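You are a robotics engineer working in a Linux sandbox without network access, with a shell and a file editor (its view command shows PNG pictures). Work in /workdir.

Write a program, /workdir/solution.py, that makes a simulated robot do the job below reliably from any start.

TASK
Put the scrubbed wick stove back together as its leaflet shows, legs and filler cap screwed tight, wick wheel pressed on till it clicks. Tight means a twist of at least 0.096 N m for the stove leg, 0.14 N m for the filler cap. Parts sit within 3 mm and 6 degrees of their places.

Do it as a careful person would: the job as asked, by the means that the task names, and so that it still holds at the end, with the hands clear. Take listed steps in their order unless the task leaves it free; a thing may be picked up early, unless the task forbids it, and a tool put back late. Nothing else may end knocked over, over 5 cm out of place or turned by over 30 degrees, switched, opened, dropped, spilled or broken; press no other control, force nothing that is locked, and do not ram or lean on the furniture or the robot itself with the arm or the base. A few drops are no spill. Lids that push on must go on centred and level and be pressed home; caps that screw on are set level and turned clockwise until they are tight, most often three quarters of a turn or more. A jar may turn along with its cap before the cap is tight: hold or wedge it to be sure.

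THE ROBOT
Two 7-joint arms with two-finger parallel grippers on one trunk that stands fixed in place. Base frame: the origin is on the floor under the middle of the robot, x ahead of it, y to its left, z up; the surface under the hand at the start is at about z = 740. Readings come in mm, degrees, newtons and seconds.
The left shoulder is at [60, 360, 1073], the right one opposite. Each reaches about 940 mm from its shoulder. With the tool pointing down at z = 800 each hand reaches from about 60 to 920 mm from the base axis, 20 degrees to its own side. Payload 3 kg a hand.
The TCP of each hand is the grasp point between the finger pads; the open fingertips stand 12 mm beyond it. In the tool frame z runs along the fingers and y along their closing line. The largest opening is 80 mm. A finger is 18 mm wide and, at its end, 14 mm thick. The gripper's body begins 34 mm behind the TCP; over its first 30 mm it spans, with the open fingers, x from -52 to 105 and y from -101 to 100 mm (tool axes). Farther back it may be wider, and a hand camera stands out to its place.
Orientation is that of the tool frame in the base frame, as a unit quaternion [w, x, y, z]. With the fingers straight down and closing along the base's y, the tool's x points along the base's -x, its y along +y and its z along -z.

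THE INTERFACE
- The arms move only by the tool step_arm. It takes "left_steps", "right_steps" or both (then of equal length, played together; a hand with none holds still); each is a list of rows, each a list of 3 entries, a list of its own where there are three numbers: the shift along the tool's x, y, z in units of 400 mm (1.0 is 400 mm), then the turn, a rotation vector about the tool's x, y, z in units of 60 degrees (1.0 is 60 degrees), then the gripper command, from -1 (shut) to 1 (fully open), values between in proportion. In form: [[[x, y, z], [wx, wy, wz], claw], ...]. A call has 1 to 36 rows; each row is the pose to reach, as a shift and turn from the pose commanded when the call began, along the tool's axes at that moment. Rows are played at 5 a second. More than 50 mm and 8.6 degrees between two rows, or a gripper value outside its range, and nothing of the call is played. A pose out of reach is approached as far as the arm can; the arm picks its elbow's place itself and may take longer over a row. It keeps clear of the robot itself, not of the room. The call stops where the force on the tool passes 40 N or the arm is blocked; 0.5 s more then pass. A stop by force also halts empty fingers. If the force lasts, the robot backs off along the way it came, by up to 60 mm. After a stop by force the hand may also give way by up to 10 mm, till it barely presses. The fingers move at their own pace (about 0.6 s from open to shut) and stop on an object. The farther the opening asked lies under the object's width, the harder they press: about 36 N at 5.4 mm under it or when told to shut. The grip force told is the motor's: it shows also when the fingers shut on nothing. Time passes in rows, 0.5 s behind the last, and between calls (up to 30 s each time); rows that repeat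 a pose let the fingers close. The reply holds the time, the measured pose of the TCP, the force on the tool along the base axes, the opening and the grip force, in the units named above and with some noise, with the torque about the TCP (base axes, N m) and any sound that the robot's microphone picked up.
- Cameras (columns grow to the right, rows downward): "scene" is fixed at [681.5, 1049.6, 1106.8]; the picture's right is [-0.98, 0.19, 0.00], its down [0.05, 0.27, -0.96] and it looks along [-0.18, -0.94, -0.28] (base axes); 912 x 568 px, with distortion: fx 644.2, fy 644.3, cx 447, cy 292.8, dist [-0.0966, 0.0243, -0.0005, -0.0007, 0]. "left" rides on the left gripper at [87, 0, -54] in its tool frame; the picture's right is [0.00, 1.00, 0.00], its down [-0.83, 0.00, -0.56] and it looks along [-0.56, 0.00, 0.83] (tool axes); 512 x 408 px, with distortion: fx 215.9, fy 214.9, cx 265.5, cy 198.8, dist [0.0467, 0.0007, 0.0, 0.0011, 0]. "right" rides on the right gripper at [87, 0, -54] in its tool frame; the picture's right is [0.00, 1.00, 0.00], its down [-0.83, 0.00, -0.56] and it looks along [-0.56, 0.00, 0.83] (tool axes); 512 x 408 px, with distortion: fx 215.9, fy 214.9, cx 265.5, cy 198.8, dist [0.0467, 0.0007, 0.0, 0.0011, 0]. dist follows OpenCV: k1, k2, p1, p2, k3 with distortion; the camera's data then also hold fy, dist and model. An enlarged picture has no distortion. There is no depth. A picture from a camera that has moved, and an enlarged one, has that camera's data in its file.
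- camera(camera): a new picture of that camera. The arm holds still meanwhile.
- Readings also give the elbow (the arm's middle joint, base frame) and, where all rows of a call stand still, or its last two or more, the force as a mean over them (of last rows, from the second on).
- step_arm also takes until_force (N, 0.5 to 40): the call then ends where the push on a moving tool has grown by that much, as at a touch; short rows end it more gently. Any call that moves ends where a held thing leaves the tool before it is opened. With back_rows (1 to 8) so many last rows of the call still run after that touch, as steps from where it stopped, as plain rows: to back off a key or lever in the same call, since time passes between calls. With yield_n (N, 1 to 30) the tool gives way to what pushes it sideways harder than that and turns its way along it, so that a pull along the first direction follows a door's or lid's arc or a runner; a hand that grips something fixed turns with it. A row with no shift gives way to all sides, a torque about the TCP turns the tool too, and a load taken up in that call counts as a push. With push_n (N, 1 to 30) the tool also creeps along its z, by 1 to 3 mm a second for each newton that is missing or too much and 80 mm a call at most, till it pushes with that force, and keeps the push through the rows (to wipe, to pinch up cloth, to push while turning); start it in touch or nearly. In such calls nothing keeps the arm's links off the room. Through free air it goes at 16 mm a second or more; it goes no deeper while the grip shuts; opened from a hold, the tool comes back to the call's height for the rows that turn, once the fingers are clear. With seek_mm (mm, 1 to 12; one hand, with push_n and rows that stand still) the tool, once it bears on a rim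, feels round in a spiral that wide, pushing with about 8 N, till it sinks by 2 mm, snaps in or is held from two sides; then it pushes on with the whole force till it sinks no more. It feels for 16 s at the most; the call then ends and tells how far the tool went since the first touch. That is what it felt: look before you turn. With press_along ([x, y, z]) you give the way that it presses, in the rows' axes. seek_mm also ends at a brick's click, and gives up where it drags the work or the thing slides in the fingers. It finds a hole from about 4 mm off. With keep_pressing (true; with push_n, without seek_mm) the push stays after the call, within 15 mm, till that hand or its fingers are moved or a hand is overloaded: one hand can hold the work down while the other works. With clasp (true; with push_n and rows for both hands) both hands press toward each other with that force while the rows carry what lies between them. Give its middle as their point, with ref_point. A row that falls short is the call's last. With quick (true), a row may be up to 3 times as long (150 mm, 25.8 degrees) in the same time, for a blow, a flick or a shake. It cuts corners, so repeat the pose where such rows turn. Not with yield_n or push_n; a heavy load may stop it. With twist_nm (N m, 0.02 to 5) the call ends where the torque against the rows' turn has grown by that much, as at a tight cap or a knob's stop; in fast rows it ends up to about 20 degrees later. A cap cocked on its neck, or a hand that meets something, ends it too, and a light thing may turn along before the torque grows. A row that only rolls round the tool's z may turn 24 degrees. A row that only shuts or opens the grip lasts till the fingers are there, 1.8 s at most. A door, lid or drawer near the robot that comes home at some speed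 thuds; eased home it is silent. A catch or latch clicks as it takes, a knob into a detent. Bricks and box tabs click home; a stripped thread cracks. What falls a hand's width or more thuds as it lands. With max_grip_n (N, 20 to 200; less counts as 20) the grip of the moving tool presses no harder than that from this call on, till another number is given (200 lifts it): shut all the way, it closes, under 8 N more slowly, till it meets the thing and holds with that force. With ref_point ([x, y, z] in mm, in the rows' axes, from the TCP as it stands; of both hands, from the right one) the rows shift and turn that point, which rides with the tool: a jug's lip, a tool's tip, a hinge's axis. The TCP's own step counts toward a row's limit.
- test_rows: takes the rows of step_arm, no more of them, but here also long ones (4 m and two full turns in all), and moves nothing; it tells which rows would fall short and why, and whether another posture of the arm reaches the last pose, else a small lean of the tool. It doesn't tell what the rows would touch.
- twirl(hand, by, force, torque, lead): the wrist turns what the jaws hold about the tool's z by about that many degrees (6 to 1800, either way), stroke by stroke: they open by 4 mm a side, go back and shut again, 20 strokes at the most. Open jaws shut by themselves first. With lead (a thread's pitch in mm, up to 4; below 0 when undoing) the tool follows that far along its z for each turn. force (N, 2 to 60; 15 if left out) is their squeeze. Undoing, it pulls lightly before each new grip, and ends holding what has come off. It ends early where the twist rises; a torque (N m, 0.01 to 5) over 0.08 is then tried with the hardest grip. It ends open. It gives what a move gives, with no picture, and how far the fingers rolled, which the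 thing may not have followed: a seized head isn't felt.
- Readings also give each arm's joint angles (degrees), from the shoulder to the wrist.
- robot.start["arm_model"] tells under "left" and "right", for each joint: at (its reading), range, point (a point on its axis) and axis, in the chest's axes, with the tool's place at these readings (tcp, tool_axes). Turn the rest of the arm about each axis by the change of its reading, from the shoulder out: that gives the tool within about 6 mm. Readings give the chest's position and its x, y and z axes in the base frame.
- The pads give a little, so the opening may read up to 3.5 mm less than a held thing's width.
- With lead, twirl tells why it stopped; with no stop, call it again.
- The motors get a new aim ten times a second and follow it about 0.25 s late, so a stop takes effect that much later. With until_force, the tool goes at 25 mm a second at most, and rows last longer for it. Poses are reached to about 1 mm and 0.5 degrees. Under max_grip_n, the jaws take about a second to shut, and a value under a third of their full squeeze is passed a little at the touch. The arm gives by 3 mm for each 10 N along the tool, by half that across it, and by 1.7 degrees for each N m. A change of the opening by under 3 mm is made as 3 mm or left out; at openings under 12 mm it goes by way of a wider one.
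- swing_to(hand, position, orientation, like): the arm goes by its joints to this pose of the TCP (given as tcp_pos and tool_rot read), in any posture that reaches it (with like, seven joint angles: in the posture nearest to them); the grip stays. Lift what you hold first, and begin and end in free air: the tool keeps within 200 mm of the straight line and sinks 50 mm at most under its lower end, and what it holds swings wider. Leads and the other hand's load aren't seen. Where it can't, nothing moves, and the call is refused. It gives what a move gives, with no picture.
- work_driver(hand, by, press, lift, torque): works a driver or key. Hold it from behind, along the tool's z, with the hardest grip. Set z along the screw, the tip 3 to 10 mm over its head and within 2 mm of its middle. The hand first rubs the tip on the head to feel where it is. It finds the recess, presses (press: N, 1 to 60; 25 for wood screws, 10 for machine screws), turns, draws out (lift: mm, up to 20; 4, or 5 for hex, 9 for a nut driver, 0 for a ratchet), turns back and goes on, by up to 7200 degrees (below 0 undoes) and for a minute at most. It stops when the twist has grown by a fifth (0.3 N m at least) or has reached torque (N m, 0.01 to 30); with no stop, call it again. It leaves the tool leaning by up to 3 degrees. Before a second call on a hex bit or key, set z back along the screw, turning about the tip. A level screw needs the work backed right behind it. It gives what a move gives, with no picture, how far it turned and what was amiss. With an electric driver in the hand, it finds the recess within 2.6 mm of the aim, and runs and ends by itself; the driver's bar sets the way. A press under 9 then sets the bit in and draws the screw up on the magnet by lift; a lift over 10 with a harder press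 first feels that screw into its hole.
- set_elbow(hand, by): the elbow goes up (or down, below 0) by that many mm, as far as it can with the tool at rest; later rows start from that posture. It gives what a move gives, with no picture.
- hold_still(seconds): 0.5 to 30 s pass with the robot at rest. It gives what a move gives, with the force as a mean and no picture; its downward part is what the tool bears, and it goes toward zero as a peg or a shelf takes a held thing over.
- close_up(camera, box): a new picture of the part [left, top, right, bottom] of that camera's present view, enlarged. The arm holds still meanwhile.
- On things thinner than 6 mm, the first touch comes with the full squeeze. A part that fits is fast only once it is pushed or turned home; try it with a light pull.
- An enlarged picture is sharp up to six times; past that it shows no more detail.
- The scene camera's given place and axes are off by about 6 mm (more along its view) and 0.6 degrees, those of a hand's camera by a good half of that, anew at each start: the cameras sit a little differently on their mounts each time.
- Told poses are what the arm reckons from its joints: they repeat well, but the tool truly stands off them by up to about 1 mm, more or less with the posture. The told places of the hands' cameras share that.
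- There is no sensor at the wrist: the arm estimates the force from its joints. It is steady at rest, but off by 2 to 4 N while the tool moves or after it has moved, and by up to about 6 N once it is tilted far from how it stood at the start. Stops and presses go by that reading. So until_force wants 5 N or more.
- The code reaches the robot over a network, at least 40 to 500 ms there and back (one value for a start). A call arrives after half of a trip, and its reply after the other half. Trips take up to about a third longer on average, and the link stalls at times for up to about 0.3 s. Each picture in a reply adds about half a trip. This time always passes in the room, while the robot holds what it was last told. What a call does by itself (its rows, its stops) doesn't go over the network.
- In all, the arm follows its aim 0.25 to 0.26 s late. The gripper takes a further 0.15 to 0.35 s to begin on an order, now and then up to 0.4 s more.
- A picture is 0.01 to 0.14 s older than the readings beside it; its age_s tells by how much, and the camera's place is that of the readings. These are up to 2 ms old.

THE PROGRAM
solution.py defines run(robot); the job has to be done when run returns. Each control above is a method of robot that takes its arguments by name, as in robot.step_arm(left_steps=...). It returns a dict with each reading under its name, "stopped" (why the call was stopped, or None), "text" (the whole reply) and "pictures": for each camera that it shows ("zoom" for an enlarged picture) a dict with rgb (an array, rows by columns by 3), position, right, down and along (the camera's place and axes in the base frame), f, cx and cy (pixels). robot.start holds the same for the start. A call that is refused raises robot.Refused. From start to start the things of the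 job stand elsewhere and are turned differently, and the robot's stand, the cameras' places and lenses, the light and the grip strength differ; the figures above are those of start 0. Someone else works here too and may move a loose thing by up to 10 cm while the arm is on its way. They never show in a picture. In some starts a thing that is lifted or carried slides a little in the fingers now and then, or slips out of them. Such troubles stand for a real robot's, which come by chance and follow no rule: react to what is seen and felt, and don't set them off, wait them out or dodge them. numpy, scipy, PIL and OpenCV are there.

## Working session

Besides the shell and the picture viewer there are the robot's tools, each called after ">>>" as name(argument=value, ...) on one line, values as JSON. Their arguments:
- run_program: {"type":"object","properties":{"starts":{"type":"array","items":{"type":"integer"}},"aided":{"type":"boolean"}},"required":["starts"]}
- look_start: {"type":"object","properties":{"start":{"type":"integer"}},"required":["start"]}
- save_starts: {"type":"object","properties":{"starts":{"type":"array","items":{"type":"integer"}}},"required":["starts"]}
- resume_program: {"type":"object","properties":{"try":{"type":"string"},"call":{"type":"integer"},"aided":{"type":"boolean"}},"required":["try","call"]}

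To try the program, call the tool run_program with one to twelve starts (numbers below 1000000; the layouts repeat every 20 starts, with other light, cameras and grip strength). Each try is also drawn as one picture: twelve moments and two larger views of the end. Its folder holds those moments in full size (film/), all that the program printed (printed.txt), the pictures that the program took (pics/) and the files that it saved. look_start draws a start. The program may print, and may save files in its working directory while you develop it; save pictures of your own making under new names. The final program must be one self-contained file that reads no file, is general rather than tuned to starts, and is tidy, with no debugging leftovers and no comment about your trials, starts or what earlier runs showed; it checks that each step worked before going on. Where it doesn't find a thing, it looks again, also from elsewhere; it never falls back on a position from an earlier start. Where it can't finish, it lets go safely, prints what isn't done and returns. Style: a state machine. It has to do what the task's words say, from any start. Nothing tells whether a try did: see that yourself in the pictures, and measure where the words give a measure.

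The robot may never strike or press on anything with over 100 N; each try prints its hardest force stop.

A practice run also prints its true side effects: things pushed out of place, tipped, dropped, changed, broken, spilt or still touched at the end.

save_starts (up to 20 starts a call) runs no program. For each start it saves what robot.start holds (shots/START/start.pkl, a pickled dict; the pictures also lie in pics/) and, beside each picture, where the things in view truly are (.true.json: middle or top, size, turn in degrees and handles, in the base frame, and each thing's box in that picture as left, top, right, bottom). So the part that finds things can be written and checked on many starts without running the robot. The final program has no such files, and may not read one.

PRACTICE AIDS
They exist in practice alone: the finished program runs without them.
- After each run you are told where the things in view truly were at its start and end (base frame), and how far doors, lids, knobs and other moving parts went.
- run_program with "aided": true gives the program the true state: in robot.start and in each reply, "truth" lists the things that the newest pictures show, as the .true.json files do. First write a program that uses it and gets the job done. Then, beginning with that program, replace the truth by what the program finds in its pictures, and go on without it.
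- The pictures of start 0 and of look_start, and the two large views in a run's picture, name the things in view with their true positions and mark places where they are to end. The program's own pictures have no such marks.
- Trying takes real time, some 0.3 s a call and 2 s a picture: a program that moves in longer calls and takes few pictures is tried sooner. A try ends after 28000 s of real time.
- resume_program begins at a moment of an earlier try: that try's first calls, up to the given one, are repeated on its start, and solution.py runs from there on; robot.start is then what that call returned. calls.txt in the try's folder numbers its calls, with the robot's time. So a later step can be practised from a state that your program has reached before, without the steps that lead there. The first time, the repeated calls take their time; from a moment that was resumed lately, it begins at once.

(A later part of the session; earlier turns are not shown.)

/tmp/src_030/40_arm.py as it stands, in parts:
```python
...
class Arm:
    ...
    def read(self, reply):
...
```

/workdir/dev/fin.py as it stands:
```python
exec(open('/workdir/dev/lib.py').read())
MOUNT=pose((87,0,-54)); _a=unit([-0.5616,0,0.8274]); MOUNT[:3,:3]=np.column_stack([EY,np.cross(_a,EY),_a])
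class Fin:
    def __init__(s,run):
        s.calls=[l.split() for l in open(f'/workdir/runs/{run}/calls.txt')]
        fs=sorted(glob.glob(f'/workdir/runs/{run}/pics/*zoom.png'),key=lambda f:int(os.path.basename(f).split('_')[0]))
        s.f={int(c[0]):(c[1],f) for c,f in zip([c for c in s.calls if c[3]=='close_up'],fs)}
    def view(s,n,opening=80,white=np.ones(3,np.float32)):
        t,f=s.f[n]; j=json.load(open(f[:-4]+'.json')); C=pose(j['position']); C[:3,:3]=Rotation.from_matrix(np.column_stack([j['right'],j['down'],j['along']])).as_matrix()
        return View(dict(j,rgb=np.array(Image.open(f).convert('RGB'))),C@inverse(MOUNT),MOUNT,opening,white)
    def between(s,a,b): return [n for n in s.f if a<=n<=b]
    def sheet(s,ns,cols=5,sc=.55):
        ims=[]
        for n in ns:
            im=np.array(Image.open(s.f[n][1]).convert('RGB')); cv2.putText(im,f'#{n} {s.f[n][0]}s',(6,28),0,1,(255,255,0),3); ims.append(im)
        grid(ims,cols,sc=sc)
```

```bash
cd /workdir; cat src/40_arm.py; cat src/50_plan.py
```

```text
# ------------------------------------------------------------------------------------------ arm


class Trouble(Exception):
    """A step did not go as it should."""


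class Arm:
    """One arm with its gripper and its camera."""

    def __init__(self, robot, side):
        self.robot, self.side = robot, side
        self.sign = 1 if side == "left" else -1
        self.chain = Chain(robot.start, side)
        self.lens = robot.start["pictures"][side]
        along = unit([-0.5616, 0, 0.8274])
        self.told_mount = pose((87, 0, -54))
        self.told_mount[:3, :3] = np.column_stack([EY, np.cross(along, EY), along])
        self.mount, self.white = self.told_mount, np.ones(3, np.float32)
        self.calibrated = False
        self.claw = 1.0
        self.clicked = False
        self.read(robot.start)

    def read(self, reply):
        w, x, y, z = reply[self.side + "_tool_rot"]
        self.tool = pose(reply[self.side + "_tcp_pos"], Rotation.from_quat([x, y, z, w]).as_rotvec(degrees=True))
        self.opening = reply[self.side + "_gripper_width"]
        self.joints = np.array(reply[self.side + "_joint angles"])
        self.force = np.array(reply[self.side + "_contact_force"])
        self.clicked |= bool(re.search("heard:.*(snap|click)", reply["text"]))
        return reply

    def rows(self, poses):
        steps = [inverse(self.tool) @ T for T in poses]
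        return {self.side + "_steps": [[(s[:3, 3] / 400).tolist(), (turn_of(s) / 60).tolist(), self.claw]
                                       for s in steps]}

    def play(self, poses, **options):
        """Runs through poses, one row each; returns whether a touch that was asked for ended it."""
        for first in range(0, len(poses), 36):
            stopped = self.read(self.robot.step_arm(**self.rows(poses[first:first + 36]), **options))["stopped"]
            if stopped and "force" in stopped and "until_force" in options:
                return True
            if stopped:
                raise Trouble(stopped)
        return False

    def unwound(self, T, last_joint):
        """The yaw of a pose, counted on past a half turn as the last joint is."""
        near = heading(T[:3, 3] - self.chain.points[0]) + last_joint * np.sign(self.chain.axes[6, 2])
        return near + wrap(yaw_of(T) - near)

    def route(self, goals, pace=40.0, start=None):
        """Rows through the goals; the hand yaws the way round that its last joint allows."""
        start = self.tool if start is None else start
        joints = self.joints if start is self.tool else self.chain.solve([start])[0][0]
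        keys = [np.hstack([start[:3, 3], swing(-EZ, start[:3, 2]), self.unwound(start, joints[6])])]
        for T, joints in zip(goals, self.chain.solve(goals)[0]):
            yaw = keys[-1][6] + wrap(yaw_of(T) - keys[-1][6])
            if abs(yaw - keys[-1][6]) > 10:
                yaw = self.unwound(T, joints[6])
            keys.append(np.hstack([T[:3, 3], swing(-EZ, T[:3, 2]), yaw]))
        rows = []
        for a, b in zip(keys, keys[1:]):
            count = int(max(np.linalg.norm((b - a)[:3]) / pace, np.linalg.norm((b - a)[3:]) / 7)) + 1
            rows += [pose(k[:3], k[3:6]) @ hand_pose((0, 0, 0), k[6]) for k in np.linspace(a, b, count + 1)[1:]]
        return rows

    def can_follow(self, goals):
        rows = self.route(goals)
        stride = len(rows) // 35 + 1
        return "fall short" not in self.robot.test_rows(**self.rows(rows[::-stride][::-1]))["text"]

    def contorts(self, rows):
        """Whether the arm could follow the rows only by swinging its elbow far out."""
        joints, short = self.chain.solve(rows)
        return short.max() > 25 or abs(np.diff(joints, axis=0)).max() > 60

    def drawn_in(self, goal):
        """The goal, shifted level toward the shoulder as far as it takes to reach it."""
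        inward = unit((self.chain.points[0] - goal[:3, 3]) * (1, 1, 0))
        goals = [pose(inward * shift) @ goal for shift in range(0, 300, 20)]
        return goals[np.argmax(self.chain.solve(goals)[1] < 1)]

    def go(self, *goals, pace=40.0):
        self.play(self.route(goals, pace) + [goals[-1]])
        miss = inverse(goals[-1]) @ self.tool
        if np.linalg.norm(miss[:3, 3]) > 8 or np.linalg.norm(turn_of(miss)) > 4:
            raise Trouble(f"the {self.side} arm fell short")

    def feel(self, goal, force, pace=5.0):
        """Goes slowly to the goal; returns whether something pushed back with that force first."""
        return self.play(self.route([goal], pace) + [goal], until_force=force)

    def creep(self, goal):
        """Goes slowly to a goal with nothing in the way."""
        if self.feel(goal, 12, 5.0 if lean_of(goal) < 35 else 2.5):
            raise Trouble(f"the {self.side} hand met something")

    def seek(self, reach, force):
        """Presses straight down and feels round for a way in."""
        self.read(self.robot.step_arm(**self.rows([self.tool] * 3), push_n=force, seek_mm=reach,
                                      press_along=(-self.tool[2, :3]).tolist()))

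    def lift_elbow(self):
        """Raises the elbow, which swings out little by little as the arm follows rows."""
        postures = np.vstack([self.joints, self.chain.solve([self.tool])[0]])
        now, easy = self.chain.forward(postures)[1][:, 3]
        if np.linalg.norm(easy - now) > 40 and easy[2] > now[2]:
            self.read(self.robot.set_elbow(hand=self.side, by=float(easy[2] - now[2] + 5)))

    def unwind(self):
        """Goes by the joints into the easiest posture; the tool needs free air for it."""
        easy = self.chain.solve([self.tool])[0][0]
        if abs(easy - self.joints).max() > 25:
            x, y, z, w = Rotation.from_matrix(self.tool[:3, :3]).as_quat()
            self.read(self.robot.swing_to(hand=self.side, position=self.tool[:3, 3].tolist(),
                                          orientation=[w, x, y, z], like=easy.tolist()))

    def twirl(self, angle, torque, pitch):
        """Turns what the jaws hold along a thread; returns how far, and whether the twist rose to the torque."""
        reply = self.robot.twirl(hand=self.side, by=angle, force=15, torque=torque, lead=pitch * np.sign(angle))
        self.read(reply)
        self.aim_jaws(self.opening)
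        return abs(float(re.search(r"rolled: (\S+)", reply["text"])[1])), "torque asked" in (reply["stopped"] or "")

    def aim_jaws(self, opening):
        """Sets the opening that the next rows ask for."""
        self.claw = float(np.clip(opening / 40 - 1, -1, 1))

    def set_jaws(self, opening):
        self.aim_jaws(opening)
        self.play([self.tool] * 4)

    def aimed(self, point, distance, yaw, pitch):
        """The tool pose that puts the point in the middle of the picture."""
        T = hand_pose((0, 0, 0), yaw, pitch)
        return placed(T, point - apply(T @ self.mount, EZ * distance))

    def shoot(self, box):
        height, width = self.lens["rgb"].shape[:2]
        box = np.clip(np.round(box), 0, (width, height, width, height)).astype(int).tolist()
        picture = self.robot.close_up(camera=self.side, box=box)["pictures"]["zoom"]
        axes = np.column_stack([picture["right"], picture["down"], picture["along"]])
        tool = self.tool.copy()
        tool[:3, :3] = Rotation.from_matrix(axes @ self.told_mount[:3, :3].T).as_matrix()
        return View(picture, tool, self.mount, self.opening, self.white)

    def overview(self):
        """The widest picture that the fingers stay out of."""
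        f, cx, cy = self.lens["f"], self.lens["cx"], self.lens["cy"]
        return self.shoot((cx - 0.78 * f, cy - 0.92 * f, cx + 0.78 * f, cy + 0.32 * f))

    def look(self, points, margin):
        """An enlarged picture that holds the points and margin mm around them."""
        q = apply(inverse(self.tool @ self.mount), np.atleast_2d(points))
        flat = q[:, :2] / np.maximum(q[:, 2:], 10)
        flat *= 1 + self.lens["dist"][0] * (flat ** 2).sum(1, keepdims=True)
        pixels = self.lens["f"] * flat + (self.lens["cx"], self.lens["cy"])
        border = margin * self.lens["f"] / np.maximum(q[:, 2:], 10)
        size = np.array(self.lens["rgb"].shape[1::-1])
        low, high = np.clip((pixels - border).min(0), 0, size), np.clip((pixels + border).max(0), 0, size)
        half = size * max(((high - low) / size).max(), 1 / 6) / 2
        middle = np.clip((low + high) / 2, half, size - half)
        return self.shoot(np.concatenate([middle - half, middle + half]))


# ------------------------------------------------------------------------------------- planning


def box_points(boxes, step):
    """Points on the faces of boxes that are given by opposite corners."""
    points = []
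    for low, high in boxes:
        axes = [np.linspace(a, b, int((b - a) / step) + 2) for a, b in zip(low, high)]
        grid = np.stack(np.meshgrid(*axes), -1).reshape(-1, 3)
        points.append(grid[((grid == low) | (grid == high)).any(1)])
    return np.vstack(points)


@lru_cache
def finger_points(opening):
    return box_points(finger_boxes(opening), 3.5)


HAND_BODY = box_points([
    ((-23, -101, -45), (23, 101, -34)), ((-31, -102, -150), (31, 102, -45)),        # the gripper's housing
    ((-52, -16, -78), (-28, 16, -43)), ((-46, -46, -290), (46, 46, -107)),          # its plug; the wrist
    ((67, -13, -82), (106, 13, -49)), ((31, -8, -100), (70, 8, -70))], 9)           # the camera and its stalk
HAND_SWEEP = np.vstack([circle(0, 0, -34, radius, 24) for radius in (50, 106)])     # the housing as it rolls
FOREARM_BALL = np.vstack([[(0, 0, -40)], circle(0, 0, -28, 28, 8), circle(0, 0, 0, 40, 8)])
FOREARM_SHELL = (0, 42, 84)     # it stands out along the axis of the sixth joint, toward the other arm
MARGINS = np.array([1, 3, 6, 10, 20])
BARRED = 1000.0         # the cost of what can't be done
DETOUR = 9.0            # the cost of setting a part down on the mat to take it anew
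EASY_REACH = 660        # parts are set down no farther ahead, where there is room
STEEPEST = 62           # the most that a hand may lean
PITCHES = [*range(-150, 151, 15), -142, 142]    # between the fingers and the axis of a part
UPRIGHT_PITCHES = range(-60, 61, 15)
ENDWISE_SLANTS = [(0, 0), (-15, 0), (15, 0), (-30, 0), (30, 0), *product((-10, 0, 10), (-6, 6))]    # turn and shift
AWKWARD = 18            # the cost of a plan above which other ways are weighed
BACKING = 1.8           # in radii, how far the hand backs away from a ring that leans on it and sinks
CLEARANCE = 22          # between the things and what passes over them
GRASP_ROOMS = [(10, 0), (5, 4)]     # by how much the jaws are wider than the part when they come down, at what cost


def forearm_gaps(arm, joints, layers):
    """For rows of joint angles, how high the forearm stays above the widest layer of a relief."""
    _, points, axes = arm.chain.forward(joints)
    forearm = np.linspace(points[:, 3], points[:, 4], 7)
    skin = np.vstack([forearm - arm.sign * out * axes[:, 5] for out in FOREARM_SHELL])[..., None, :] + FOREARM_BALL
    return (skin[..., 2] - layers.under(skin)[..., -1]).min((0, 2))


def doorstep(tool, kind, part, radii=1.0):
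    """From where a hand comes to a part at a pose, and leaves it: fingers go level into a ring on its side."""
    if not kind.grip.offset or abs(part[2, 2]) > 0.5:
        return tool
    return pose(-unit(tool[:3, 2] * (1, 1, 0)) * radii * kind.shape.radius) @ tool


@dataclass
class Plan:
    """How a part gets from where it is to where it is set down."""
    cost: float
    arm: Arm
    grasp: np.ndarray           # the tool's pose at the pick
    held: np.ndarray            # the part's pose in the tool frame
    width: float                # of the part between the pads
    opening: float              # of the jaws as they come down
    origin: np.ndarray          # the part's pose where it is taken
    target: np.ndarray          # and where it is let go
    homeward: bool              # whether that is its place on the stove

    @property
    def release(self):
        return self.target @ inverse(self.held)

    def resembles(self, other):
        return self.arm is other.arm and all(np.allclose(a[:3, :3], b[:3, :3], atol=0.2) for a, b in (
            (self.grasp, other.grasp), (self.release, other.release)))


class Site:
    """Rates poses of a hand that deals with one thing among all the others."""

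    def __init__(self, bench, thing=None):
        self.bench, self.thing = bench, thing
        self.relief = bench.room.with_things(bench.others(thing))
        self.layers = self.relief.widened(*MARGINS)

    def crowding(self, poses, opening):
        """The cost of coming straight down to each pose, which grows as things get near."""
        fingers = self.layers.gaps(finger_points(opening), poses) < 0.8
        body = self.layers.gaps(HAND_BODY, poses) < 1 + MARGINS / 2
        return fingers @ (BARRED, 4, 1.5, 0.5, 0) + body @ (0, BARRED, 3, 1, 0.5)

    def strain(self, arm, poses):
        """The cost of each pose to an arm: of joints near their ends, and of its forearm near things."""
        joints, short = arm.chain.solve(poses)
        spare = abs(joints[..., None] - arm.chain.range).min(2)
        barred = (short > 1) | (forearm_gaps(arm, joints, self.layers) < MARGINS[-1])
        return (BARRED * barred + 5 * np.exp(-spare / 14).sum(1) + abs(joints[:, [2, 4]]).sum(1) / 70
                + (lean_of(poses) / 34) ** 3)

    def cost(self, arm, poses, opening):
        poses = np.asarray(poses)
        cost = BARRED * (lean_of(poses) > STEEPEST)
        for rate in (lambda some: self.crowding(some, opening), lambda some: self.strain(arm, some)):
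            if (cost < BARRED).any():
                cost[cost < BARRED] += rate(poses[cost < BARRED])
        return cost

    def holds(self, anyhow):
        """Grips of the thing, each with the frame that it lies in and the thing's pose to go with it.

        With anyhow, those count too that serve only to bring a fallen part to a better spot.
        """
        kind, shape, T = self.thing.kind, self.thing.shape, self.thing.pose
        if not kind.period:
            T = pose(T[:3, 3], EZ * heading(T[:3, 2])) @ pose(turn=EY * self.thing.tilt)
        grips = [kind.grip]
        if anyhow and self.thing.tilt > 45:
            grips += [replace(grip, tips=np.linspace(grip.band[0] - 13, grip.band[1] - 7, 9))
                      for grip in (kind.grip, kind.spare_grip) if grip]
        ends = [T] + [T @ turned(np.eye(4), EX * 180, shape.middle)] * (kind.reversible and self.thing.tilt > 45)
        holds = [(grip, end @ spin(angle), end @ spin(angle - angle % (kind.period or 1)))
                 for end in ends for grip in grips for angle in grip.angles]
        if anyhow and shape.height < 60:
            endwise, across = Grip(shape.height, (-4, 4), (-5,)), T @ pose(shape.middle, -90 * EY)
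            holds += [(endwise, across @ spin(angle + slant) @ pose(EX * shift), T) for angle in (-90, 90)
                      for slant, shift in ENDWISE_SLANTS[:None if shape.height > 4 * shape.radius else 1]]
        return [hold for hold in holds if abs(hold[1][2, 1]) <= 0.2]

    def grasps(self, pitches, anyhow):
        """Cost, tool pose, pose in the hand, width and opening for all ways to take hold of the thing."""
        kind, own, found = self.thing.kind, self.bench.ground.with_things([self.thing]).widened(0, 3), []
        for grip, frame, part in self.holds(anyhow):
            line = np.outer(np.arange(*grip.band, 0.5), EZ)
            for pitch, tip, offset in product(pitches, grip.tips, {grip.offset, -grip.offset}):
                along, aslant = polar(1, pitch)
                aim = frame @ hand_pose((0, offset, tip + max(12 * along, -7 * along) + 9 * abs(aslant)), 0, pitch)
                for room, risk in GRASP_ROOMS if lean_of(aim) <= STEEPEST else []:
                    opening = grip.width + room
                    gap = min(relief.gaps(finger_points(opening), [T])[0, 0]
                              for relief, T in ((self.layers, aim), (own, doorstep(aim, kind, part))))
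                    grasp = raised(aim, max(1.5 - gap, 0))
                    x, _, z = apply(inverse(grasp) @ frame, line).T
                    contact = 0.5 * ((abs(x) < 7.8) & (abs(z - 2.5) < 8.3)).sum()
                    if contact >= 4 and own.gaps(HAND_BODY, [grasp])[0, 1] > 2:
                        cost = risk + 18 / min(contact, 9) + 20 * abs(grasp[2, 1]) + min(abs(pitch), 30) / 20
                        skew = abs(grasp[:3, 1] @ part[:3, 2])      # jaws neither across nor along it may spin it
                        cost += 40 * min(skew, 1 - skew)
                        cost += self.crowding([grasp, doorstep(grasp, kind, part)], opening).max()
                        found.append((cost, grasp, inverse(grasp) @ part, grip.width, opening))
                        break
        return [entry for entry in found if entry[0] < BARRED]

    def picks(self, arms, pitches, anyhow):
        """The grasps that an arm can reach, each with its cost and that arm; the first arm is preferred."""
        grasps = self.grasps(pitches, anyhow)
        poses = np.array([entry[1] for entry in grasps])
        picks = [(cost + strain + 2 * rank, arm, *grasp) for rank, arm in enumerate(arms if grasps else [])
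                 for (cost, *grasp), strain in zip(grasps, self.strain(arm, poses)) if strain < BARRED]
        return sorted(picks, key=lambda pick: pick[0])

    def plans(self, arms, targets, pitches, homeward):
        """The ways to bring the thing to one of the targets."""
        kind, plans, known, targets = self.thing.kind, [], {}, np.array(targets)
        for cost, arm, grasp, held, width, opening in self.picks(arms, pitches, not homeward) if len(targets) else []:
            cost += 0 if homeward else DETOUR
            if cost > min([BARRED] + [plan.cost + 2 for plan in plans]):
                break
            releases, key = targets @ inverse(held), (arm, *np.round(held * (20, 20, 20, 1)).flat)
            if key not in known:
                known[key] = self.cost(arm, releases, width)
                if kind.grip.offset and not homeward:
                    exits = [doorstep(T, kind, target, BACKING) for T, target in zip(releases, targets)]
                    known[key] = np.maximum(known[key], self.cost(arm, exits, width))
            costs = cost + known[key] + abs(wrap(yaw_of(releases) - yaw_of(grasp))) / 200
            plans += [Plan(costs[k], arm, grasp, held, width, opening, grasp @ held, targets[k], homeward)
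                      for k in np.argsort(costs)[:2] if costs[k] < BARRED]
        return plans

    def rests(self, tilts, count=3, away_from=None):
        """Poses, at so many free spots of the mat, in which the thing can be set down."""
        shape = self.thing.shape
        reach = shape.radius + (shape.height / 2 if any(tilts) else 0)
        free = ndimage.distance_transform_edt(abs(self.relief.heights - self.bench.level) < 1)
        spots = grid_over(*self.bench.mat, 10)
        room = np.minimum(Relief(self.relief.corner, free).under(spots) - reach, 60)
        merit = room - np.linalg.norm(spots[:, :2] - self.thing.middle[:2], axis=1) / 15 - BARRED * (room < 5)
        merit -= np.maximum(spots[:, 0] - EASY_REACH, 0) / 2
        if away_from:
            merit -= BARRED * (np.linalg.norm(spots[:, :2] - away_from.middle[:2], axis=1) < 150 + reach)
        poses = []
        for _ in range(count):
            if merit.max() < -BARRED / 2:
                break
            spot = spots[merit.argmax()]
            merit -= BARRED * (np.linalg.norm(spots - spot, axis=1) < 100)
            for yaw, tilt, roll in product(range(0, 360, 20), tilts, (0, 180) if any(tilts) else (0,)):
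                T = pose(spot, EZ * yaw) @ pose(turn=EY * tilt) @ pose(-shape.middle, EZ * roll)
                poses.append(raised(T, self.bench.level + 0.5 - apply(T, shape.hull)[:, 2].min()))
        return poses

    def uprighting(self, arms):
        """The ways to set the thing down so that it comes to stand."""
        return (self.plans(arms, self.rests([0]), PITCHES, False)
                or self.plans(arms, self.rests([self.thing.kind.steady]), PITCHES, False))

    def outlooks(self, arms, homes):
        """Poses to lay the thing down in, each with the best plan from there: to a home, or else to stand."""
        ahead, outlooks = copy(self), []
        for T in self.rests([90], 6)[::2]:
            ahead.thing = Thing(self.thing.kind, T)
            onward = ahead.plans(arms, homes, UPRIGHT_PITCHES, True) if homes else ahead.uprighting(arms)
            outlooks += [(T, min(onward, key=lambda plan: plan.cost))] if onward else []
        return sorted(outlooks, key=lambda outlook: outlook[1].cost)

    def obstacle(self, arms):
        """A loose thing in the way of the grasp that the fewest of them bar; None if there is none."""
        others = self.bench.others(self.thing)
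        loose = [other for other in others if other.kind.grip and not other.seated
                 and np.linalg.norm(other.middle - self.thing.middle) < 150 + other.shape.radius]
        picks = Site(self.bench.holding(set(others) - set(loose)), self.thing).picks(arms, PITCHES, True)
        if not picks or not loose:
            return None
        bars = np.array([[site.crowding([grasp], opening)[0] >= BARRED for _, _, grasp, *_, opening in picks]
                         for other in loose for site in [Site(self.bench.holding([other]))]])
        best = np.argmin([pick[0] for pick in picks] + 5 * bars.sum(0) + BARRED * ~bars.any(0))
        return loose[bars[:, best].argmax()] if bars.any() else None

    def rise(self, points, poses, margin=20):
        """By how much the poses must be raised for the points to clear everything within margin."""
        return -self.layers.gaps(points, poses)[:, list(MARGINS).index(margin)].min()

    def lifts(self, arm, rows, load, floor):
        """By how much each row of a way must be raised for the arm and its load to pass over the things."""
        points = np.vstack([HAND_BODY[::4], finger_points(80)[::8], load[::len(load) // 300 + 1]])
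        lowest, heights = np.array([apply(T, points)[:, 2].min() for T in rows]), np.array(rows)[:, 2, 3]
        widest = self.layers.heights[..., -1:]
        things = Relief(self.layers.corner, np.where(widest < WALL_HEIGHT, widest, TABLE_HEIGHT))
        gaps = np.minimum(things.gaps(points, rows)[:, 0], forearm_gaps(arm, arm.chain.solve(rows)[0], things))
        levels = ndimage.maximum_filter1d(heights + np.maximum(CLEARANCE - gaps, floor - lowest), 3)
        arch = np.minimum(np.maximum.accumulate(levels), np.maximum.accumulate(levels[::-1])[::-1])
        return np.maximum(arch - heights, 0)

    def viewpoints(self, arm, floor, retry):
        """Tool poses above floor for two looks at the thing from different sides; each retry gets other ones."""
        shape, T = self.thing.shape, self.thing.pose
        nearest = max(170, 2.6 * shape.radius, 1.6 * shape.height)
        poses = []
        for yaw, pitch in product(range(-180, 180, 20), (-5, 12)):
            for distance in np.arange(nearest, 700, 20):
                view = arm.aimed(self.thing.middle, distance, yaw, pitch)
                if view[2, 3] > floor and self.rise(HAND_SWEEP, [view]) < -60:
                    poses.append(view)
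                    break
        poses = np.array(poses)
        eyes = (poses @ arm.mount)[:, :3, 3]
        points = apply(T, shape.points[::3])
        hidden = np.array([screened(points, eye, self.bench.others(self.thing)).mean() for eye in eyes])
        cost = self.cost(arm, poses, 80) + 8 * hidden + np.linalg.norm(eyes - self.thing.middle, axis=1) / 100
        cost += np.random.default_rng(retry).uniform(0, 4 * bool(retry), len(poses))
        first = np.argmin(cost + abs(wrap(yaw_of(poses) - yaw_of(arm.tool))) / 100)
        rays = np.cross(eyes - self.thing.middle, T[:3, 2]) if self.thing.tilt > 45 else eyes - self.thing.middle
        apart = np.array([angle_between(ray, rays[first]) for ray in rays])
        return poses[first], poses[np.argmin(cost + abs(apart - 42) / 6)]
```

```bash
cd /workdir; for r in 030_start603 030_start614 030_start615; do echo == $r; cat runs/$r/printed.txt | head -40; ls runs/$r; tail -1 runs/$r/calls.txt; done; sed -n 495,512p runs/030_start615/calls.txt; for r in runs/030*; do echo $r $(stat -c %y $r/calls.txt | cut -c12-19) $(tail -1 $r/calls.txt); done; nproc
```

```text
== 030_start603
carry: stopped in row 10 (left hand): the held thing left the tool; the commanded pose is now the measured one
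carry: stopped in row 6 (right hand): the held thing left the tool; the commanded pose is now the measured one
choose: no jacket is to be seen
choose: no jacket is to be seen
locate: the jacket is not where it was
choose: no jacket is to be seen
choose: no jacket is to be seen
choose: no jacket is to be seen
choose: no jacket is to be seen
choose: no jacket is to be seen
choose: no jacket is to be seen
choose: no jacket is to be seen
choose: no jacket is to be seen
not done: 1 x jacket
not done: 1 x flame spreader
not done: 1 x top plate
not done: 1 x pot stand
calls.txt
film
film.png
pics
printed.txt
solution.py
1342 3426.4 s step_arm
== 030_start614
carry: stopped in row 5 (left hand): the held thing left the tool; the commanded pose is now the measured one
the top plate is 3.3 mm and 0 degrees off
seat: the top plate does not go into its place
seat: the top plate does not go into its place
seat: the top plate does not go into its place
seat: the top plate does not go into its place
seat: the top plate does not go into its place
not done: 1 x top plate
not done: 1 x pot stand
calls.txt
film
film.png
pics
printed.txt
solution.py
948 2191.6 s step_arm
== 030_start615
carry: stopped in row 24 (left hand): the held thing left the tool; the commanded pose is now the measured one
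carry: the left arm fell short
carry: stopped in row 5 (left hand): the held thing left the tool; the commanded pose is now the measured one
locate: the leg is not where it was
locate: the leg is not where it was
locate: the leg is not where it was
pick: the leg has moved
locate: the leg is not where it was
locate: the leg is not where it was
locate: the leg is not where it was
pick: the leg has moved
pick: the right hand met something
not done: 1 x leg
not done: 1 x narrow sleeve
not done: 1 x wide sleeve
not done: 1 x jacket
not done: 1 x flame spreader
not done: 1 x top plate
not done: 1 x pot stand
calls.txt
film
film.png
pics
printed.txt
solution.py
1212 3020.1 s step_arm
495 1226.7 s step_arm
496 1228.0 s step_arm
497 1228.1 s close_up
498 1229.5 s step_arm
499 1232.0 s step_arm
500 1233.1 s step_arm
501 1234.9 s step_arm
502 1237.0 s step_arm
503 1242.3 s step_arm
504 1244.1 s step_arm
505 1247.8 s step_arm
506 1252.3 s step_arm
507 1252.5 s close_up
508 1254.6 s step_arm
509 1254.8 s close_up
510 1257.0 s step_arm
511 1257.2 s close_up
512 1259.2 s step_arm
runs/030_start601 00:00:00 697 1713.8 s set_elbow
runs/030_start603 00:00:00 1342 3426.4 s step_arm
runs/030_start605 00:00:00 726 1830.4 s set_elbow
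runs/030_start608 00:00:00 672 1664.8 s step_arm
runs/030_start609 00:00:00 643 1648.0 s step_arm
runs/030_start612 00:00:00 663 1871.9 s set_elbow
runs/030_start613 00:00:00 679 1661.5 s swing_to
runs/030_start614 00:00:00 948 2191.6 s step_arm
runs/030_start615 00:00:00 1212 3020.1 s step_arm
runs/030_start616 00:00:00 668 1674.8 s set_elbow
runs/030_start617 00:00:00 689 1729.9 s step_arm
runs/030_start618 00:00:00 628 1711.2 s step_arm
2
```

```bash
cd /workdir; python - <<'E'
exec(open('/workdir/dev/fin.py').read())
F=Fin('030_start614'); ns=[n for n in F.f if n>600]; print([(n,F.f[n][0]) for n in ns])
ns2=ns[::max(1,len(ns)//25)][:25]
F.sheet(ns2,5,.42)
E
cp /tmp/m.png /tmp/m614.png
```

```text
[(608, '1567.8'), (610, '1570.3'), (612, '1572.8'), (614, '1575.0'), (616, '1578.1'), (618, '1580.6'), (620, '1583.7'), (624, '1594.3'), (626, '1596.7'), (628, '1599.0'), (630, '1601.2'), (632, '1603.5'), (634, '1605.9'), (636, '1608.4'), (639, '1631.8'), (641, '1635.5'), (645, '1648.2'), (653, '1663.3'), (656, '1666.8'), (660, '1687.8'), (664, '1692.3'), (667, '1696.0'), (671, '1711.0'), (675, '1718.1'), (677, '1723.6'), (680, '1730.6'), (688, '1741.5'), (691, '1745.2'), (695, '1766.2'), (699, '1770.8'), (702, '1774.8'), (706, '1783.5'), (710, '1788.1'), (713, '1792.0'), (717, '1804.3'), (720, '1807.7'), (723, '1810.8'), (729, '1820.4'), (731, '1824.1'), (734, '1858.5'), (742, '1870.3'), (745, '1873.1'), (749, '1882.4'), (753, '1887.0'), (756, '1890.0'), (760, '1898.2'), (764, '1903.0'), (767, '1905.8'), (771, '1913.6'), (774, '1917.3'), (777, '1920.3'), (783, '1930.2'), (785, '1934.0'), (788, '1940.5'), (796, '1952.3'), (799, '1956.1'), (803, '1962.5'), (807, '1966.9'), (810, '1970.6'), (814, '1991.0'), (818, '1995.6'), (821, '1998.6'), (825, '2006.6'), (828, '2010.4'),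 (831, '2013.2'), (837, '2023.1'), (839, '2026.9'), (842, '2034.3'), (850, '2045.3'), (853, '2048.9'), (857, '2054.6'), (861, '2059.1'), (864, '2061.8'), (868, '2069.8'), (872, '2074.3'), (875, '2078.0'), (879, '2083.7'), (882, '2086.8'), (885, '2089.6'), (891, '2099.1'), (893, '2102.8'), (896, '2110.2'), (904, '2121.2'), (907, '2125.0'), (911, '2131.1'), (915, '2135.5'), (918, '2139.3'), (922, '2149.3'), (926, '2154.0'), (929, '2156.8'), (933, '2165.0'), (936, '2168.1'), (939, '2170.9'), (945, '2180.8'), (947, '2184.6')]
```

View /tmp/m614.png

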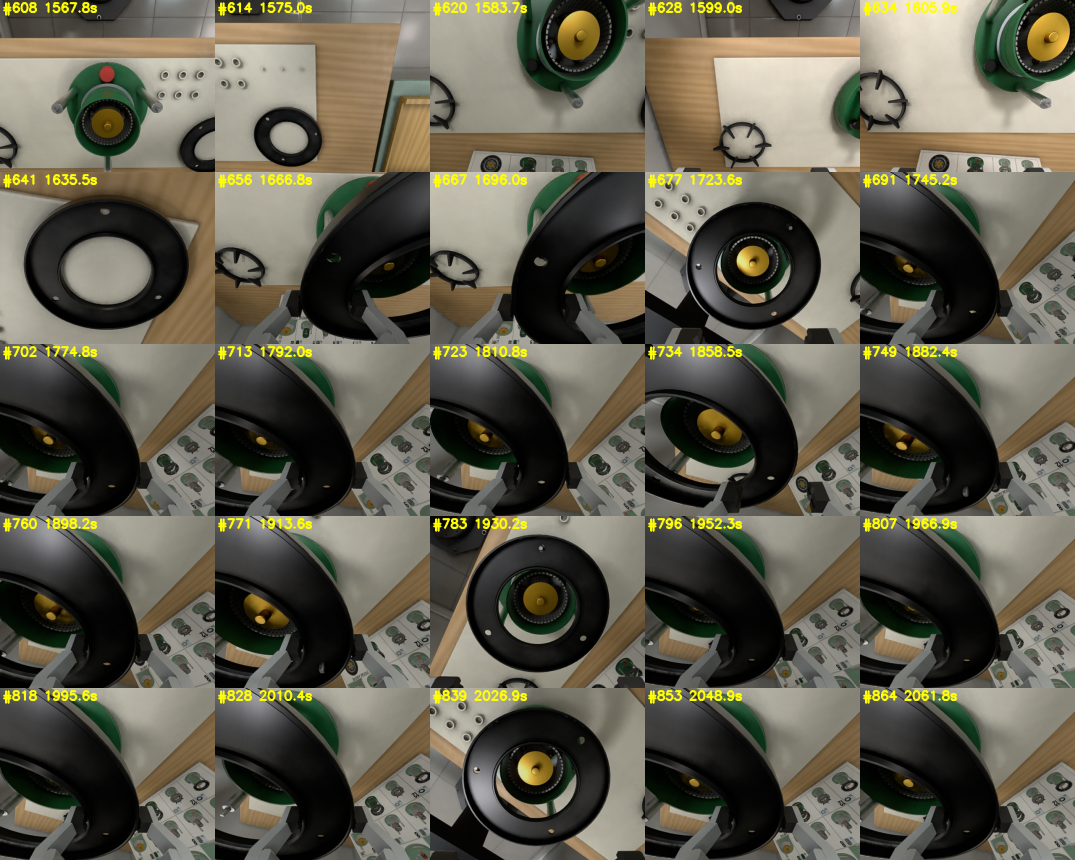

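View /workdir/runs/030_start603/film.png

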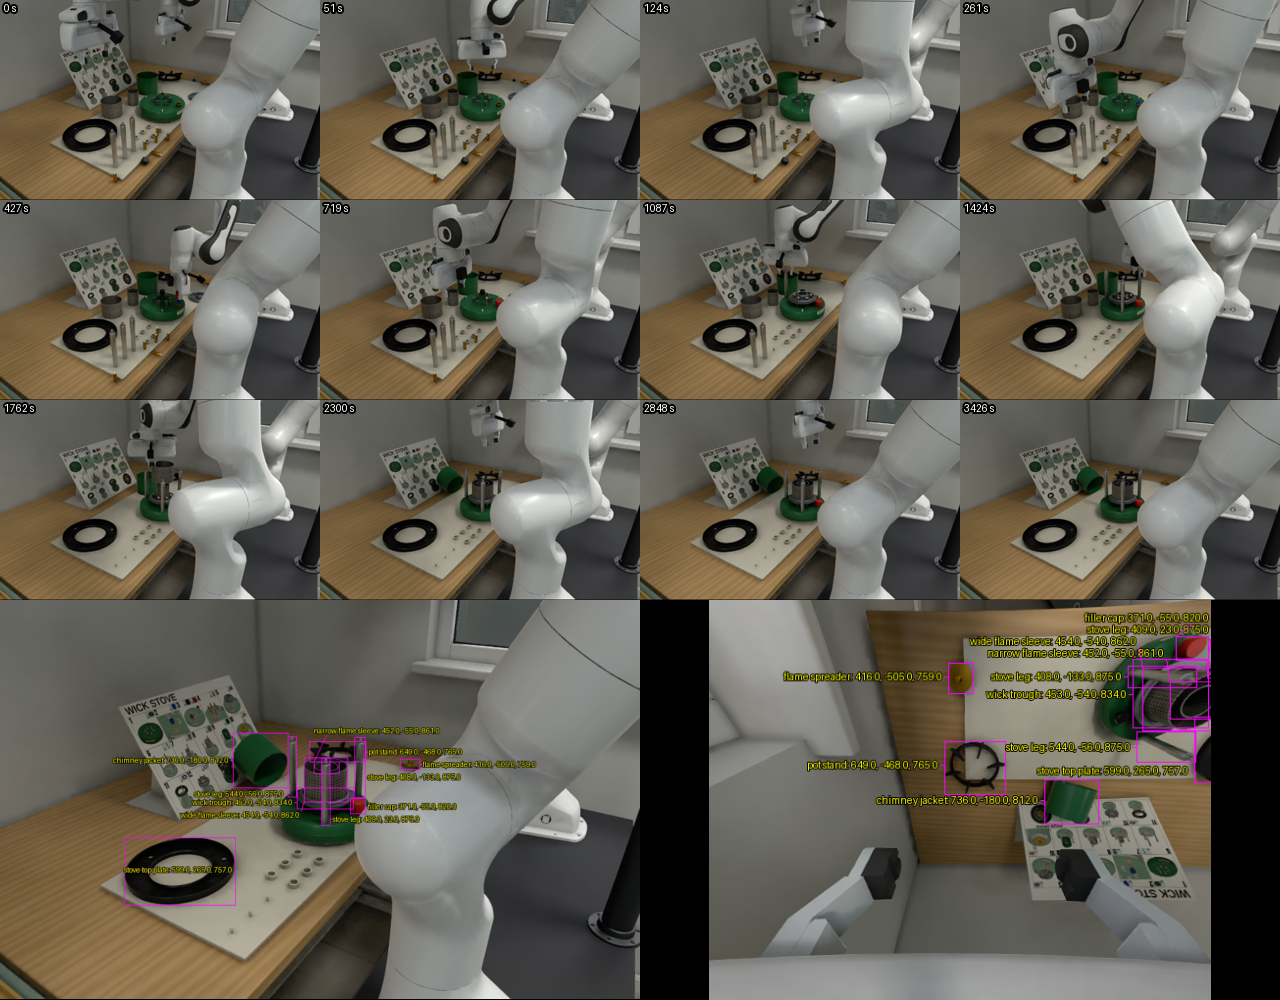

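```bash
cd /workdir; cat dev/lib.py | head -60; grep -n "def measure_in_hand" -A42 src/*.py | cut -d- -f3- ; grep -n "PLATE" src/20_parts.py; grep -n "def track_stove" -A40 src/32_bench.py; sed -n 640,720p runs/030_start614/calls.txt | awk '{printf "%s:%s:%s ", $1,$2,$4}'
```

```text
import glob,pickle,json,sys,time
from PIL import Image
for f in sorted(glob.glob('/workdir/src/*.py')): exec(compile(open(f).read(),f,'exec'))
np.set_printoptions(precision=2,suppress=True,linewidth=170)
def mkview(d): return View(d,d['tool'],d['mount'],d['opening'],d.get('white',np.ones(3,np.float32)))
def load(s):
    D=pickle.load(open(f'/workdir/dev/sv/{s}.pkl','rb'))
    D={k:[mkview(d) for d in x] if isinstance(x,list) else x for k,x in D.items()}
    for side in('left','right'):
        w=white_of(D['survey'+side])
        for v in D['survey'+side]+D['cal'+side]: v.white=w
    return D
def truth(s): return json.load(open(f'/workdir/shots/{s%20}/pics/000_scene.true.json'))['things']
def grid(ims,cols,out='/tmp/m.png',sc=1):
    ims=[cv2.resize(np.ascontiguousarray(i),None,fx=sc,fy=sc,interpolation=cv2.INTER_AREA if sc<1 else cv2.INTER_CUBIC) for i in ims]
    h=max(i.shape[0] for i in ims); w=max(i.shape[1] for i in ims)
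    W=np.zeros((h*((len(ims)+cols-1)//cols),w*min(cols,len(ims)),3),np.uint8)
    for k,i in enumerate(ims):
        if i.ndim==2: i=np.dstack([i]*3)
        W[(k//cols)*h:(k//cols)*h+i.shape[0],(k%cols)*w:(k%cols)*w+i.shape[1]]=i
    Image.fromarray(W).save(out)
def overlay(v,items,im=None):
    im=v.rgb.copy() if im is None else im
    for shape,T in items:
        for u in v.outline(shape,T)[1]: cv2.circle(im,(int(u[0]*8),int(u[1]*8)),5,(255,0,255),-1,cv2.LINE_AA,3)
    return im
import os
class Run:
    def __init__(s,name):
        s.meta,s.snaps=pickle.load(open(f'/workdir/runs/{name}/meta.pkl','rb'))
        s.files=sorted(glob.glob(f'/workdir/runs/{name}/pics/*zoom.png'),key=lambda f:int(os.path.basename(f).split('_')[0]))
        s.files=s.files[-len(s.meta):] if len(s.files)>=len(s.meta) else s.files
    def views(s,state):
        return [mkview(dict(m,rgb=np.array(Image.open(f).convert('RGB')))) for m,f in zip(s.meta,s.files) if m['state']==state]
    def snap(s,i):
        d=pickle.loads(s.snaps[i][2]); K={k.name:k for k in [TANK,*STOCK]}
        if 'things' in d:
            b=Bench.__new__(Bench); b.things=[Thing(K[n],*r) for n,*r in d['things']]; b.tank=b.things[0]; b.level,b.mat=d['bench']; b.lay_out()
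            d['b']=b; d['th']=b.things[d['thing']] if d['thing'] is not None else None
        return d

def search(V,kind,b,known,spots,n,hints=()): return Search(V,kind,b,known).find(spots,n,hints)
def locate(V,b,th):
    S=Search(V,th.kind,b,b.others(th)); best=S.settle(th.pose)
    if best.likeness<SURE or best.tilt>5: best=S.polish(max([best]+S.find(grid_over(th.middle-24,th.middle+24,2),1),key=lambda s:s.likeness))
    return best
src/30_vision.py:221:def measure_in_hand(view, kind, held, grasp):
    """The pose in the tool frame of a part that was last held so; None if it is gone.

    It may have slid downward, as the hand stands now or as it stood at the grasp; a ring may droop.
    """
    twist = 1.5 if kind.period or kind.grip.offset else 0

    def attempt(start):
        T = fit([view], kind.shape, view.tool @ start, (1.0, 0.5, 0.8, 1.5, 1.5, twist), 2.5, view.tool)
        return support([view], kind.shape, T), inverse(view.tool) @ T

    share, best = attempt(held)
    if share < 0.8:
        slides = [pose(-T[2, :3] * (1, 0, 1) * slip) for T in (view.tool, grasp) for slip in (3, 6, 9, 12)]
        slides += [pose(turn=axis * angle) for axis in (EX, EY) for angle in (-3, 3) if kind.grip.offset]
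        slid = max((attempt(T @ held) for T in slides), key=lambda result: result[0])
        if slid[0] > share + 0.12:
            share, best = slid
    return best if share > 0.35 else None


def slide(view, shape, T, reach, screens=()):
    """The level shift of T, within reach mm, that lays its outline best on the picture's edges."""
    own, pixels, normals = view.outline(shape, T, screens)
    if len(own) < 20:
        return T, 0.0
    keep = slice(None, None, max(1, len(own) // 150))
    points, normals = apply(T, own[keep]), normals[keep]
    step = max(1.5 / view.pixels_per_mm(points.mean(0)), reach / 30)
    blurred = cv2.GaussianBlur(view.smooth, (0, 0), 0.5 * step * view.pixels_per_mm(points.mean(0)))
    line = np.arange(-reach, reach + step / 2, step)
    shifts = np.array([(x, y, 0) for x in line for y in line])
    pixels = view.project(points + shifts[:, None])
    contrast = np.linalg.norm(view.sample(blurred, pixels + normals) - view.sample(blurred, pixels - normals), axis=2)
    merit = (np.sqrt(np.minimum(contrast, 40)) * view.inside(pixels)).mean(1)
    return pose(shifts[merit.argmax()]) @ T, merit.max()


def calibrate_mount(views, poses):
    """The camera's mount and the tank's pose that reconcile the tank poses fitted view by view."""
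    turn = max(range(0, 360, 60), key=lambda turn: sum(
        support([view], TANK.shape, T @ spin(turn), slack=1.5) for view, T in zip(views, poses)))
    poses = [fit([view], TANK.shape, T @ spin(turn), (5, 5, 8, 0.5, 0.5, 2), 2) for view, T in zip(views, poses)]
177:PLATE = Kind("top plate", "black", Shape(
191:STOCK = {PLATE: 1, JACKET: 1, STAND: 1, TROUGH: 1, WIDE_SLEEVE: 1, NARROW_SLEEVE: 1, SPREADER: 1,
220:    Step(PLATE, 187.2),
123:    def track_stove(self, views, screens, reach=0):
124-        """Moves the stove to where the views show it, up to reach mm away; returns whether they do."""
125-        stove = Stove(self.tank, self.things)
126-
127-        def attempt(T):
128-            T = fit(views, stove, T, (1.5, 1.5, 1, 0, 0, 0.5), 2.5, screens=screens)
129-            return support(views, stove, T, screens, 1.0), raised(T, self.level - T[2, 3])
130-
131-        share, best = attempt(self.tank.pose)
132-        if reach and share < 0.7:
133-            view = min(views, key=lambda view: np.linalg.norm(view.project(self.tank.middle) - view.centre))
134-            starts = [self.tank.pose @ spin(yaw) for yaw in np.linspace(-reach, reach, 9) / 4]
135-            T, _ = max((slide(view, stove, T, reach, screens) for T in starts), key=lambda hit: hit[1])
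136-            moved = attempt(fit(views, stove, T, (6, 6, 0, 0, 0, 4), 2 + reach / 25, screens=screens))
137-            if moved[0] > share + 0.12:
138-                share, best = moved
139-        if share < 0.45:
140-            return False
141-        for thing, part in zip([thing for thing in self.things if thing.seated], stove.parts):
142-            thing.pose = best @ part.pose
143-        return True
144-
145-    def anchor(self, view, screens):
146-        """Corrects the place of a view by the stove, so that it measures from there."""
147-        T = fit([view], Stove(self.tank, self.things), self.tank.pose, (1, 1, 1, 0, 0, 0), 1.5, screens=screens)
148-        view.tool = self.tank.pose @ inverse(T) @ view.tool
149-
150-    def lift_sunken(self):
151-        """Sets the loose things on the ground that far views have placed a little into it."""
152-        for thing in self.things:
153-            gap = self.ground.gaps(thing.shape.hull, [thing.pose])[0, 0]
154-            if -4 < gap < 0 and not thing.seated:
155-                thing.pose = raised(thing.pose, -gap)
156-
157-    def grounded(self, views, thing):
158-        """The pose of a thing with the depth that follows from its resting on the ground, if it does."""
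159-        gap = self.ground.gaps(thing.shape.hull, [thing.pose])[0, 0]
160-        if abs(gap) > 3:
161-            return thing.pose
162-        resting = raised(thing.pose, -gap)
163-        return fit(views, thing.shape, resting, (2, 2, 0, 0, 0, 0), 2, pose(thing.middle), self.others(thing))
640:1635.3:step_arm 641:1635.5:close_up 642:1638.2:test_rows 643:1641.6:step_arm 644:1648.0:step_arm 645:1648.2:close_up 646:1649.6:step_arm 647:1651.5:step_arm 648:1652.5:step_arm 649:1654.4:step_arm 650:1656.5:step_arm 651:1661.8:step_arm 652:1663.1:step_arm 653:1663.3:close_up 654:1665.3:step_arm 655:1666.6:step_arm 656:1666.8:close_up 657:1668.2:step_arm 658:1670.2:step_arm 659:1687.6:step_arm 660:1687.8:close_up 661:1689.6:step_arm 662:1690.9:step_arm 663:1692.2:step_arm 664:1692.3:close_up 665:1694.5:step_arm 666:1695.8:step_arm 667:1696.0:close_up 668:1697.4:step_arm 669:1699.2:step_arm 670:1710.8:step_arm 671:1711.0:close_up 672:1713.2:step_arm 673:1715.5:step_arm 674:1717.9:step_arm 675:1718.1:close_up 676:1723.5:step_arm 677:1723.6:close_up 678:1727.1:test_rows 679:1730.4:step_arm 680:1730.6:close_up 681:1732.0:step_arm 682:1733.9:step_arm 683:1734.9:step_arm 684:1736.6:step_arm 685:1738.7:step_arm 686:1740.0:step_arm 687:1741.3:step_arm 688:1741.5:close_up 689:1743.8:step_arm 690:1745.0:step_arm 691:1745.2:close_up 692:1746.5:step_arm 693:1748.8:step_arm 694:1766.0:step_arm 695:1766.2:close_up 696:1768.0:step_arm 697:1769.4:step_arm 698:1770.7:step_arm 699:1770.8:close_up 700:1773.2:step_arm 701:1774.6:step_arm 702:1774.8:close_up 703:1776.2:step_arm 704:1777.6:step_arm 705:1783.4:step_arm 706:1783.5:close_up 707:1785.3:step_arm 708:1786.6:step_arm 709:1787.9:step_arm 710:1788.1:close_up 711:1790.3:step_arm 712:1791.8:step_arm 713:1792.0:close_up 714:1793.4:step_arm 715:1794.8:step_arm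 716:1804.2:step_arm 717:1804.3:close_up 718:1806.0:step_arm 719:1807.5:step_arm 720:1807.7:close_up 
```

```bash
cd /workdir; python - <<'E'
exec(open('/workdir/dev/fin.py').read())
F=Fin('030_start614')
F.sheet([653,656,660,664,667,671,675,677,680,688,691,695],4,.62)
E
cp /tmp/m.png /tmp/m614.png; sed -n 150,243p src/20_parts.py
```

```text
HOLDER = Kind("wick holder", "brass", Shape(
    tubes=[(0, 0, 0, 2.5, 0, 4.6), (0, 0, 2.5, 33.4, 0, 6), (0, 0, 33.4, 39, 0, 4.5), (0, 0, 39, 40, 0, 3.4)],
    rings=[(0, 0, 39, 4.5), (0, 0, 34, 4.5)], bevels=[(0, 4.6), (2.5, 6), (33.4, 6)],
    walls=[(3, 33, 6), (35, 38.5, 4.5)], paint=[(z, 3.3) for z in (8, 15, 22)]),
    Grip(12, (2.5, 33.4), (10, 17, 20, 25)), tilts=(90, 0, 75, 105), wick=37.5)
TROUGH = Kind("wick trough", "steel", Shape(
    tubes=[(0, 0, 0, 4.3, 19, 64.2), (0, 0, 0, 12.5, 51.6, 53.4), (0, 0, 0, 14, 19, 24.3),
           (0, 0, 0, 24.4, 18.9, 21.9)],
    rings=[(0, 0, 4.3, 64.2), (0, 0, 12.5, 51.6), (0, 0, 12.5, 53.4), (0, 0, 24.4, 18.9), (0, 0, 24.4, 21.9)]
    + [(*c, 4.4, 6.9) for c in WICK_TUBES], paint=[(4.3, 47), (4.3, 60)]),
    Grip(48.6, (4.3, 20), (7,)), tilts=(0, 8, 20, 32, 45), period=60)
LEG = Kind("leg", "steel", Shape(
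    tubes=[(0, 0, 0, 94, 0, 8), (0, 0, 94, 135, 0, 8.9), (0, 0, 135, 142, 0, 3.95), (0, 0, 142, 146, 0, 2.6)],
    rings=[(0, 0, 135, 8.2), (0, 0, 135, 3.95), (0, 0, 146, 2.5)], bevels=[(0, 8)],
    walls=[(3, 45, 8), (48, 88, 8), (97, 133, 8.9), (136, 141, 3.95)],
    paint=[(135, 6), (139, 1.5), (142, 1.5), (144, 1.5)] + [(z, 0) for z in range(5, 120, 6)]),
    Grip(17.9, (0, 135), (114,)), tilts=(0, 90, 80, 100, 68, 112))
NARROW_SLEEVE = Kind("narrow sleeve", "grey", sleeve_shape(26, 28.5, 70), Grip(57, (0, 70), (54, 59)),
                     tilts=(0, 18, 90, 35, 70), steady=20, spare_grip=Grip(3.4, (0, 70), (), 27), reversible=True)
WIDE_SLEEVE = Kind("wide sleeve", "grey", sleeve_shape(46.5, 49, 72), Grip(3.4, (0, 72), (57, 61), 47.3),
                   tilts=(0, 10, 22, 35, 90), steady=30, reversible=True)
JACKET = Kind("jacket", "green", sleeve_shape(56.4, 58.9, 96.3), Grip(3.2, (0, 96), (79, 84), 57.3),
              tilts=(0, 8, 20, 32, 90), steady=30, reversible=True)
SPREADER = Kind("flame spreader", "brass", Shape(
    tubes=[(0, 0, 0, 7.6, 0, 24), (0, 0, 7.6, 10, 0, 31), (0, 0, 10, 25, 0, 7)],
    rings=[(0, 0, 7.6, 31), (0, 0, 10, 31), (0, 0, 25, 6.3)], walls=[(11, 24, 7)], paint=[(10, 14), (10, 27)]),
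    Grip(14, (10, 25), (12.5,)), tilts=(0, 20, 148, 40), steady=62, spare_grip=Grip(62, (6, 12), ()))
PLATE = Kind("top plate", "black", Shape(
    tubes=[(0, 0, 0, 2.7, 61.25, 106.8), (0, 0, 0, 14.6, 104.3, 106.8), (0, 0, 0, 7, 61.25, 64)],
    rings=[(0, 0, z, 106.8) for z in (0, 14.6)] + [(0, 0, z, 61.25) for z in (0, 7)]
    + [(*c, 2.7, 4.9) for c in STUDS], paint=[(3, 67), (3, 100)]),
    Grip(46.2, (0, 12), (1,), offset=83.7), tilts=(0, 5, 15, 27, 40, 180), steady=82, period=120)
STAND = Kind("pot stand", "black", Shape(
    tubes=[(0, 0, 0, 14.6, 68, 74.5)]
    + [(*polar(r, 60 * k), 14.6, 32, 0, 3.2) for k in range(6) for r in np.linspace(43.5, 87.5, 9)],
    rings=[(0, 0, z, r) for z in (0, 14.6) for r in (68, 74.5)],
    lines=[apply(spin(60 * k), [(40, y, 32), (90, y, 32)]) for k in range(6) for y in (-3, 3)], paint=[(8, 71)]),
    Grip(50.4, (27, 32), (16,), offset=65.5, angles=range(30, 360, 60)), tilts=(0, 7, 18, 30, 42, 180), steady=75,
    period=60, spare_grip=Grip(7, (0, 14.6), (), offset=71, angles=range(0, 360, 60)))

# What lies about at first, in the order of the search: large things, which may hide others, come first.
STOCK = {PLATE: 1, JACKET: 1, STAND: 1, TROUGH: 1, WIDE_SLEEVE: 1, NARROW_SLEEVE: 1, SPREADER: 1,
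         CAP: 1, STRAINER: 1, LEG: 3, WHEEL: 1, HOLDER: 6, SOCKET: 6}


@dataclass
class Step:
    """One step of the leaflet; places are in the tank's frame."""
    kind: Kind
    height: float               # of the part's foot when it is home
    spots: list = field(default_factory=lambda: [(0, 0)])
    yaw: float = 0
    proud: float = 0.5          # how far above its home the part is fastened or let go
    torque: float = 0           # N m to screw it on with
    pitch: float = 0            # of its thread
    turn: float = 0             # the degrees that its thread is long
    clicks: bool = False


LEAFLET = [
    Step(STRAINER, 55, [NECK]),
    Step(WHEEL, 56, [SPINDLE], proud=2, clicks=True),
    Step(CAP, 57, [NECK], proud=4, torque=0.2, pitch=2, turn=690),
    Step(HOLDER, 52, WICK_TUBES, proud=5),
    Step(TROUGH, 72),
    Step(LEG, 52, STUDS, proud=6.5, torque=0.14, pitch=1, turn=1400),
    Step(NARROW_SLEEVE, 76.3),
    Step(WIDE_SLEEVE, 76.3),
    Step(JACKET, 76.3),
    Step(SPREADER, 138.7),
    Step(PLATE, 187.2),
    Step(STAND, 189.9, yaw=30, proud=1),
]


@dataclass(eq=False)
class Thing:
    kind: Kind
    pose: np.ndarray
    likeness: float = 0.0       # how well the pictures confirmed it
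    seated: bool = False
    tries: int = 0

    @property
    def shape(self):
        return self.kind.shape

    @property
    def middle(self):
        return apply(self.pose, self.shape.middle)

    @property
    def tilt(self):
        return angle_between(self.pose[:3, 2], EZ)
```

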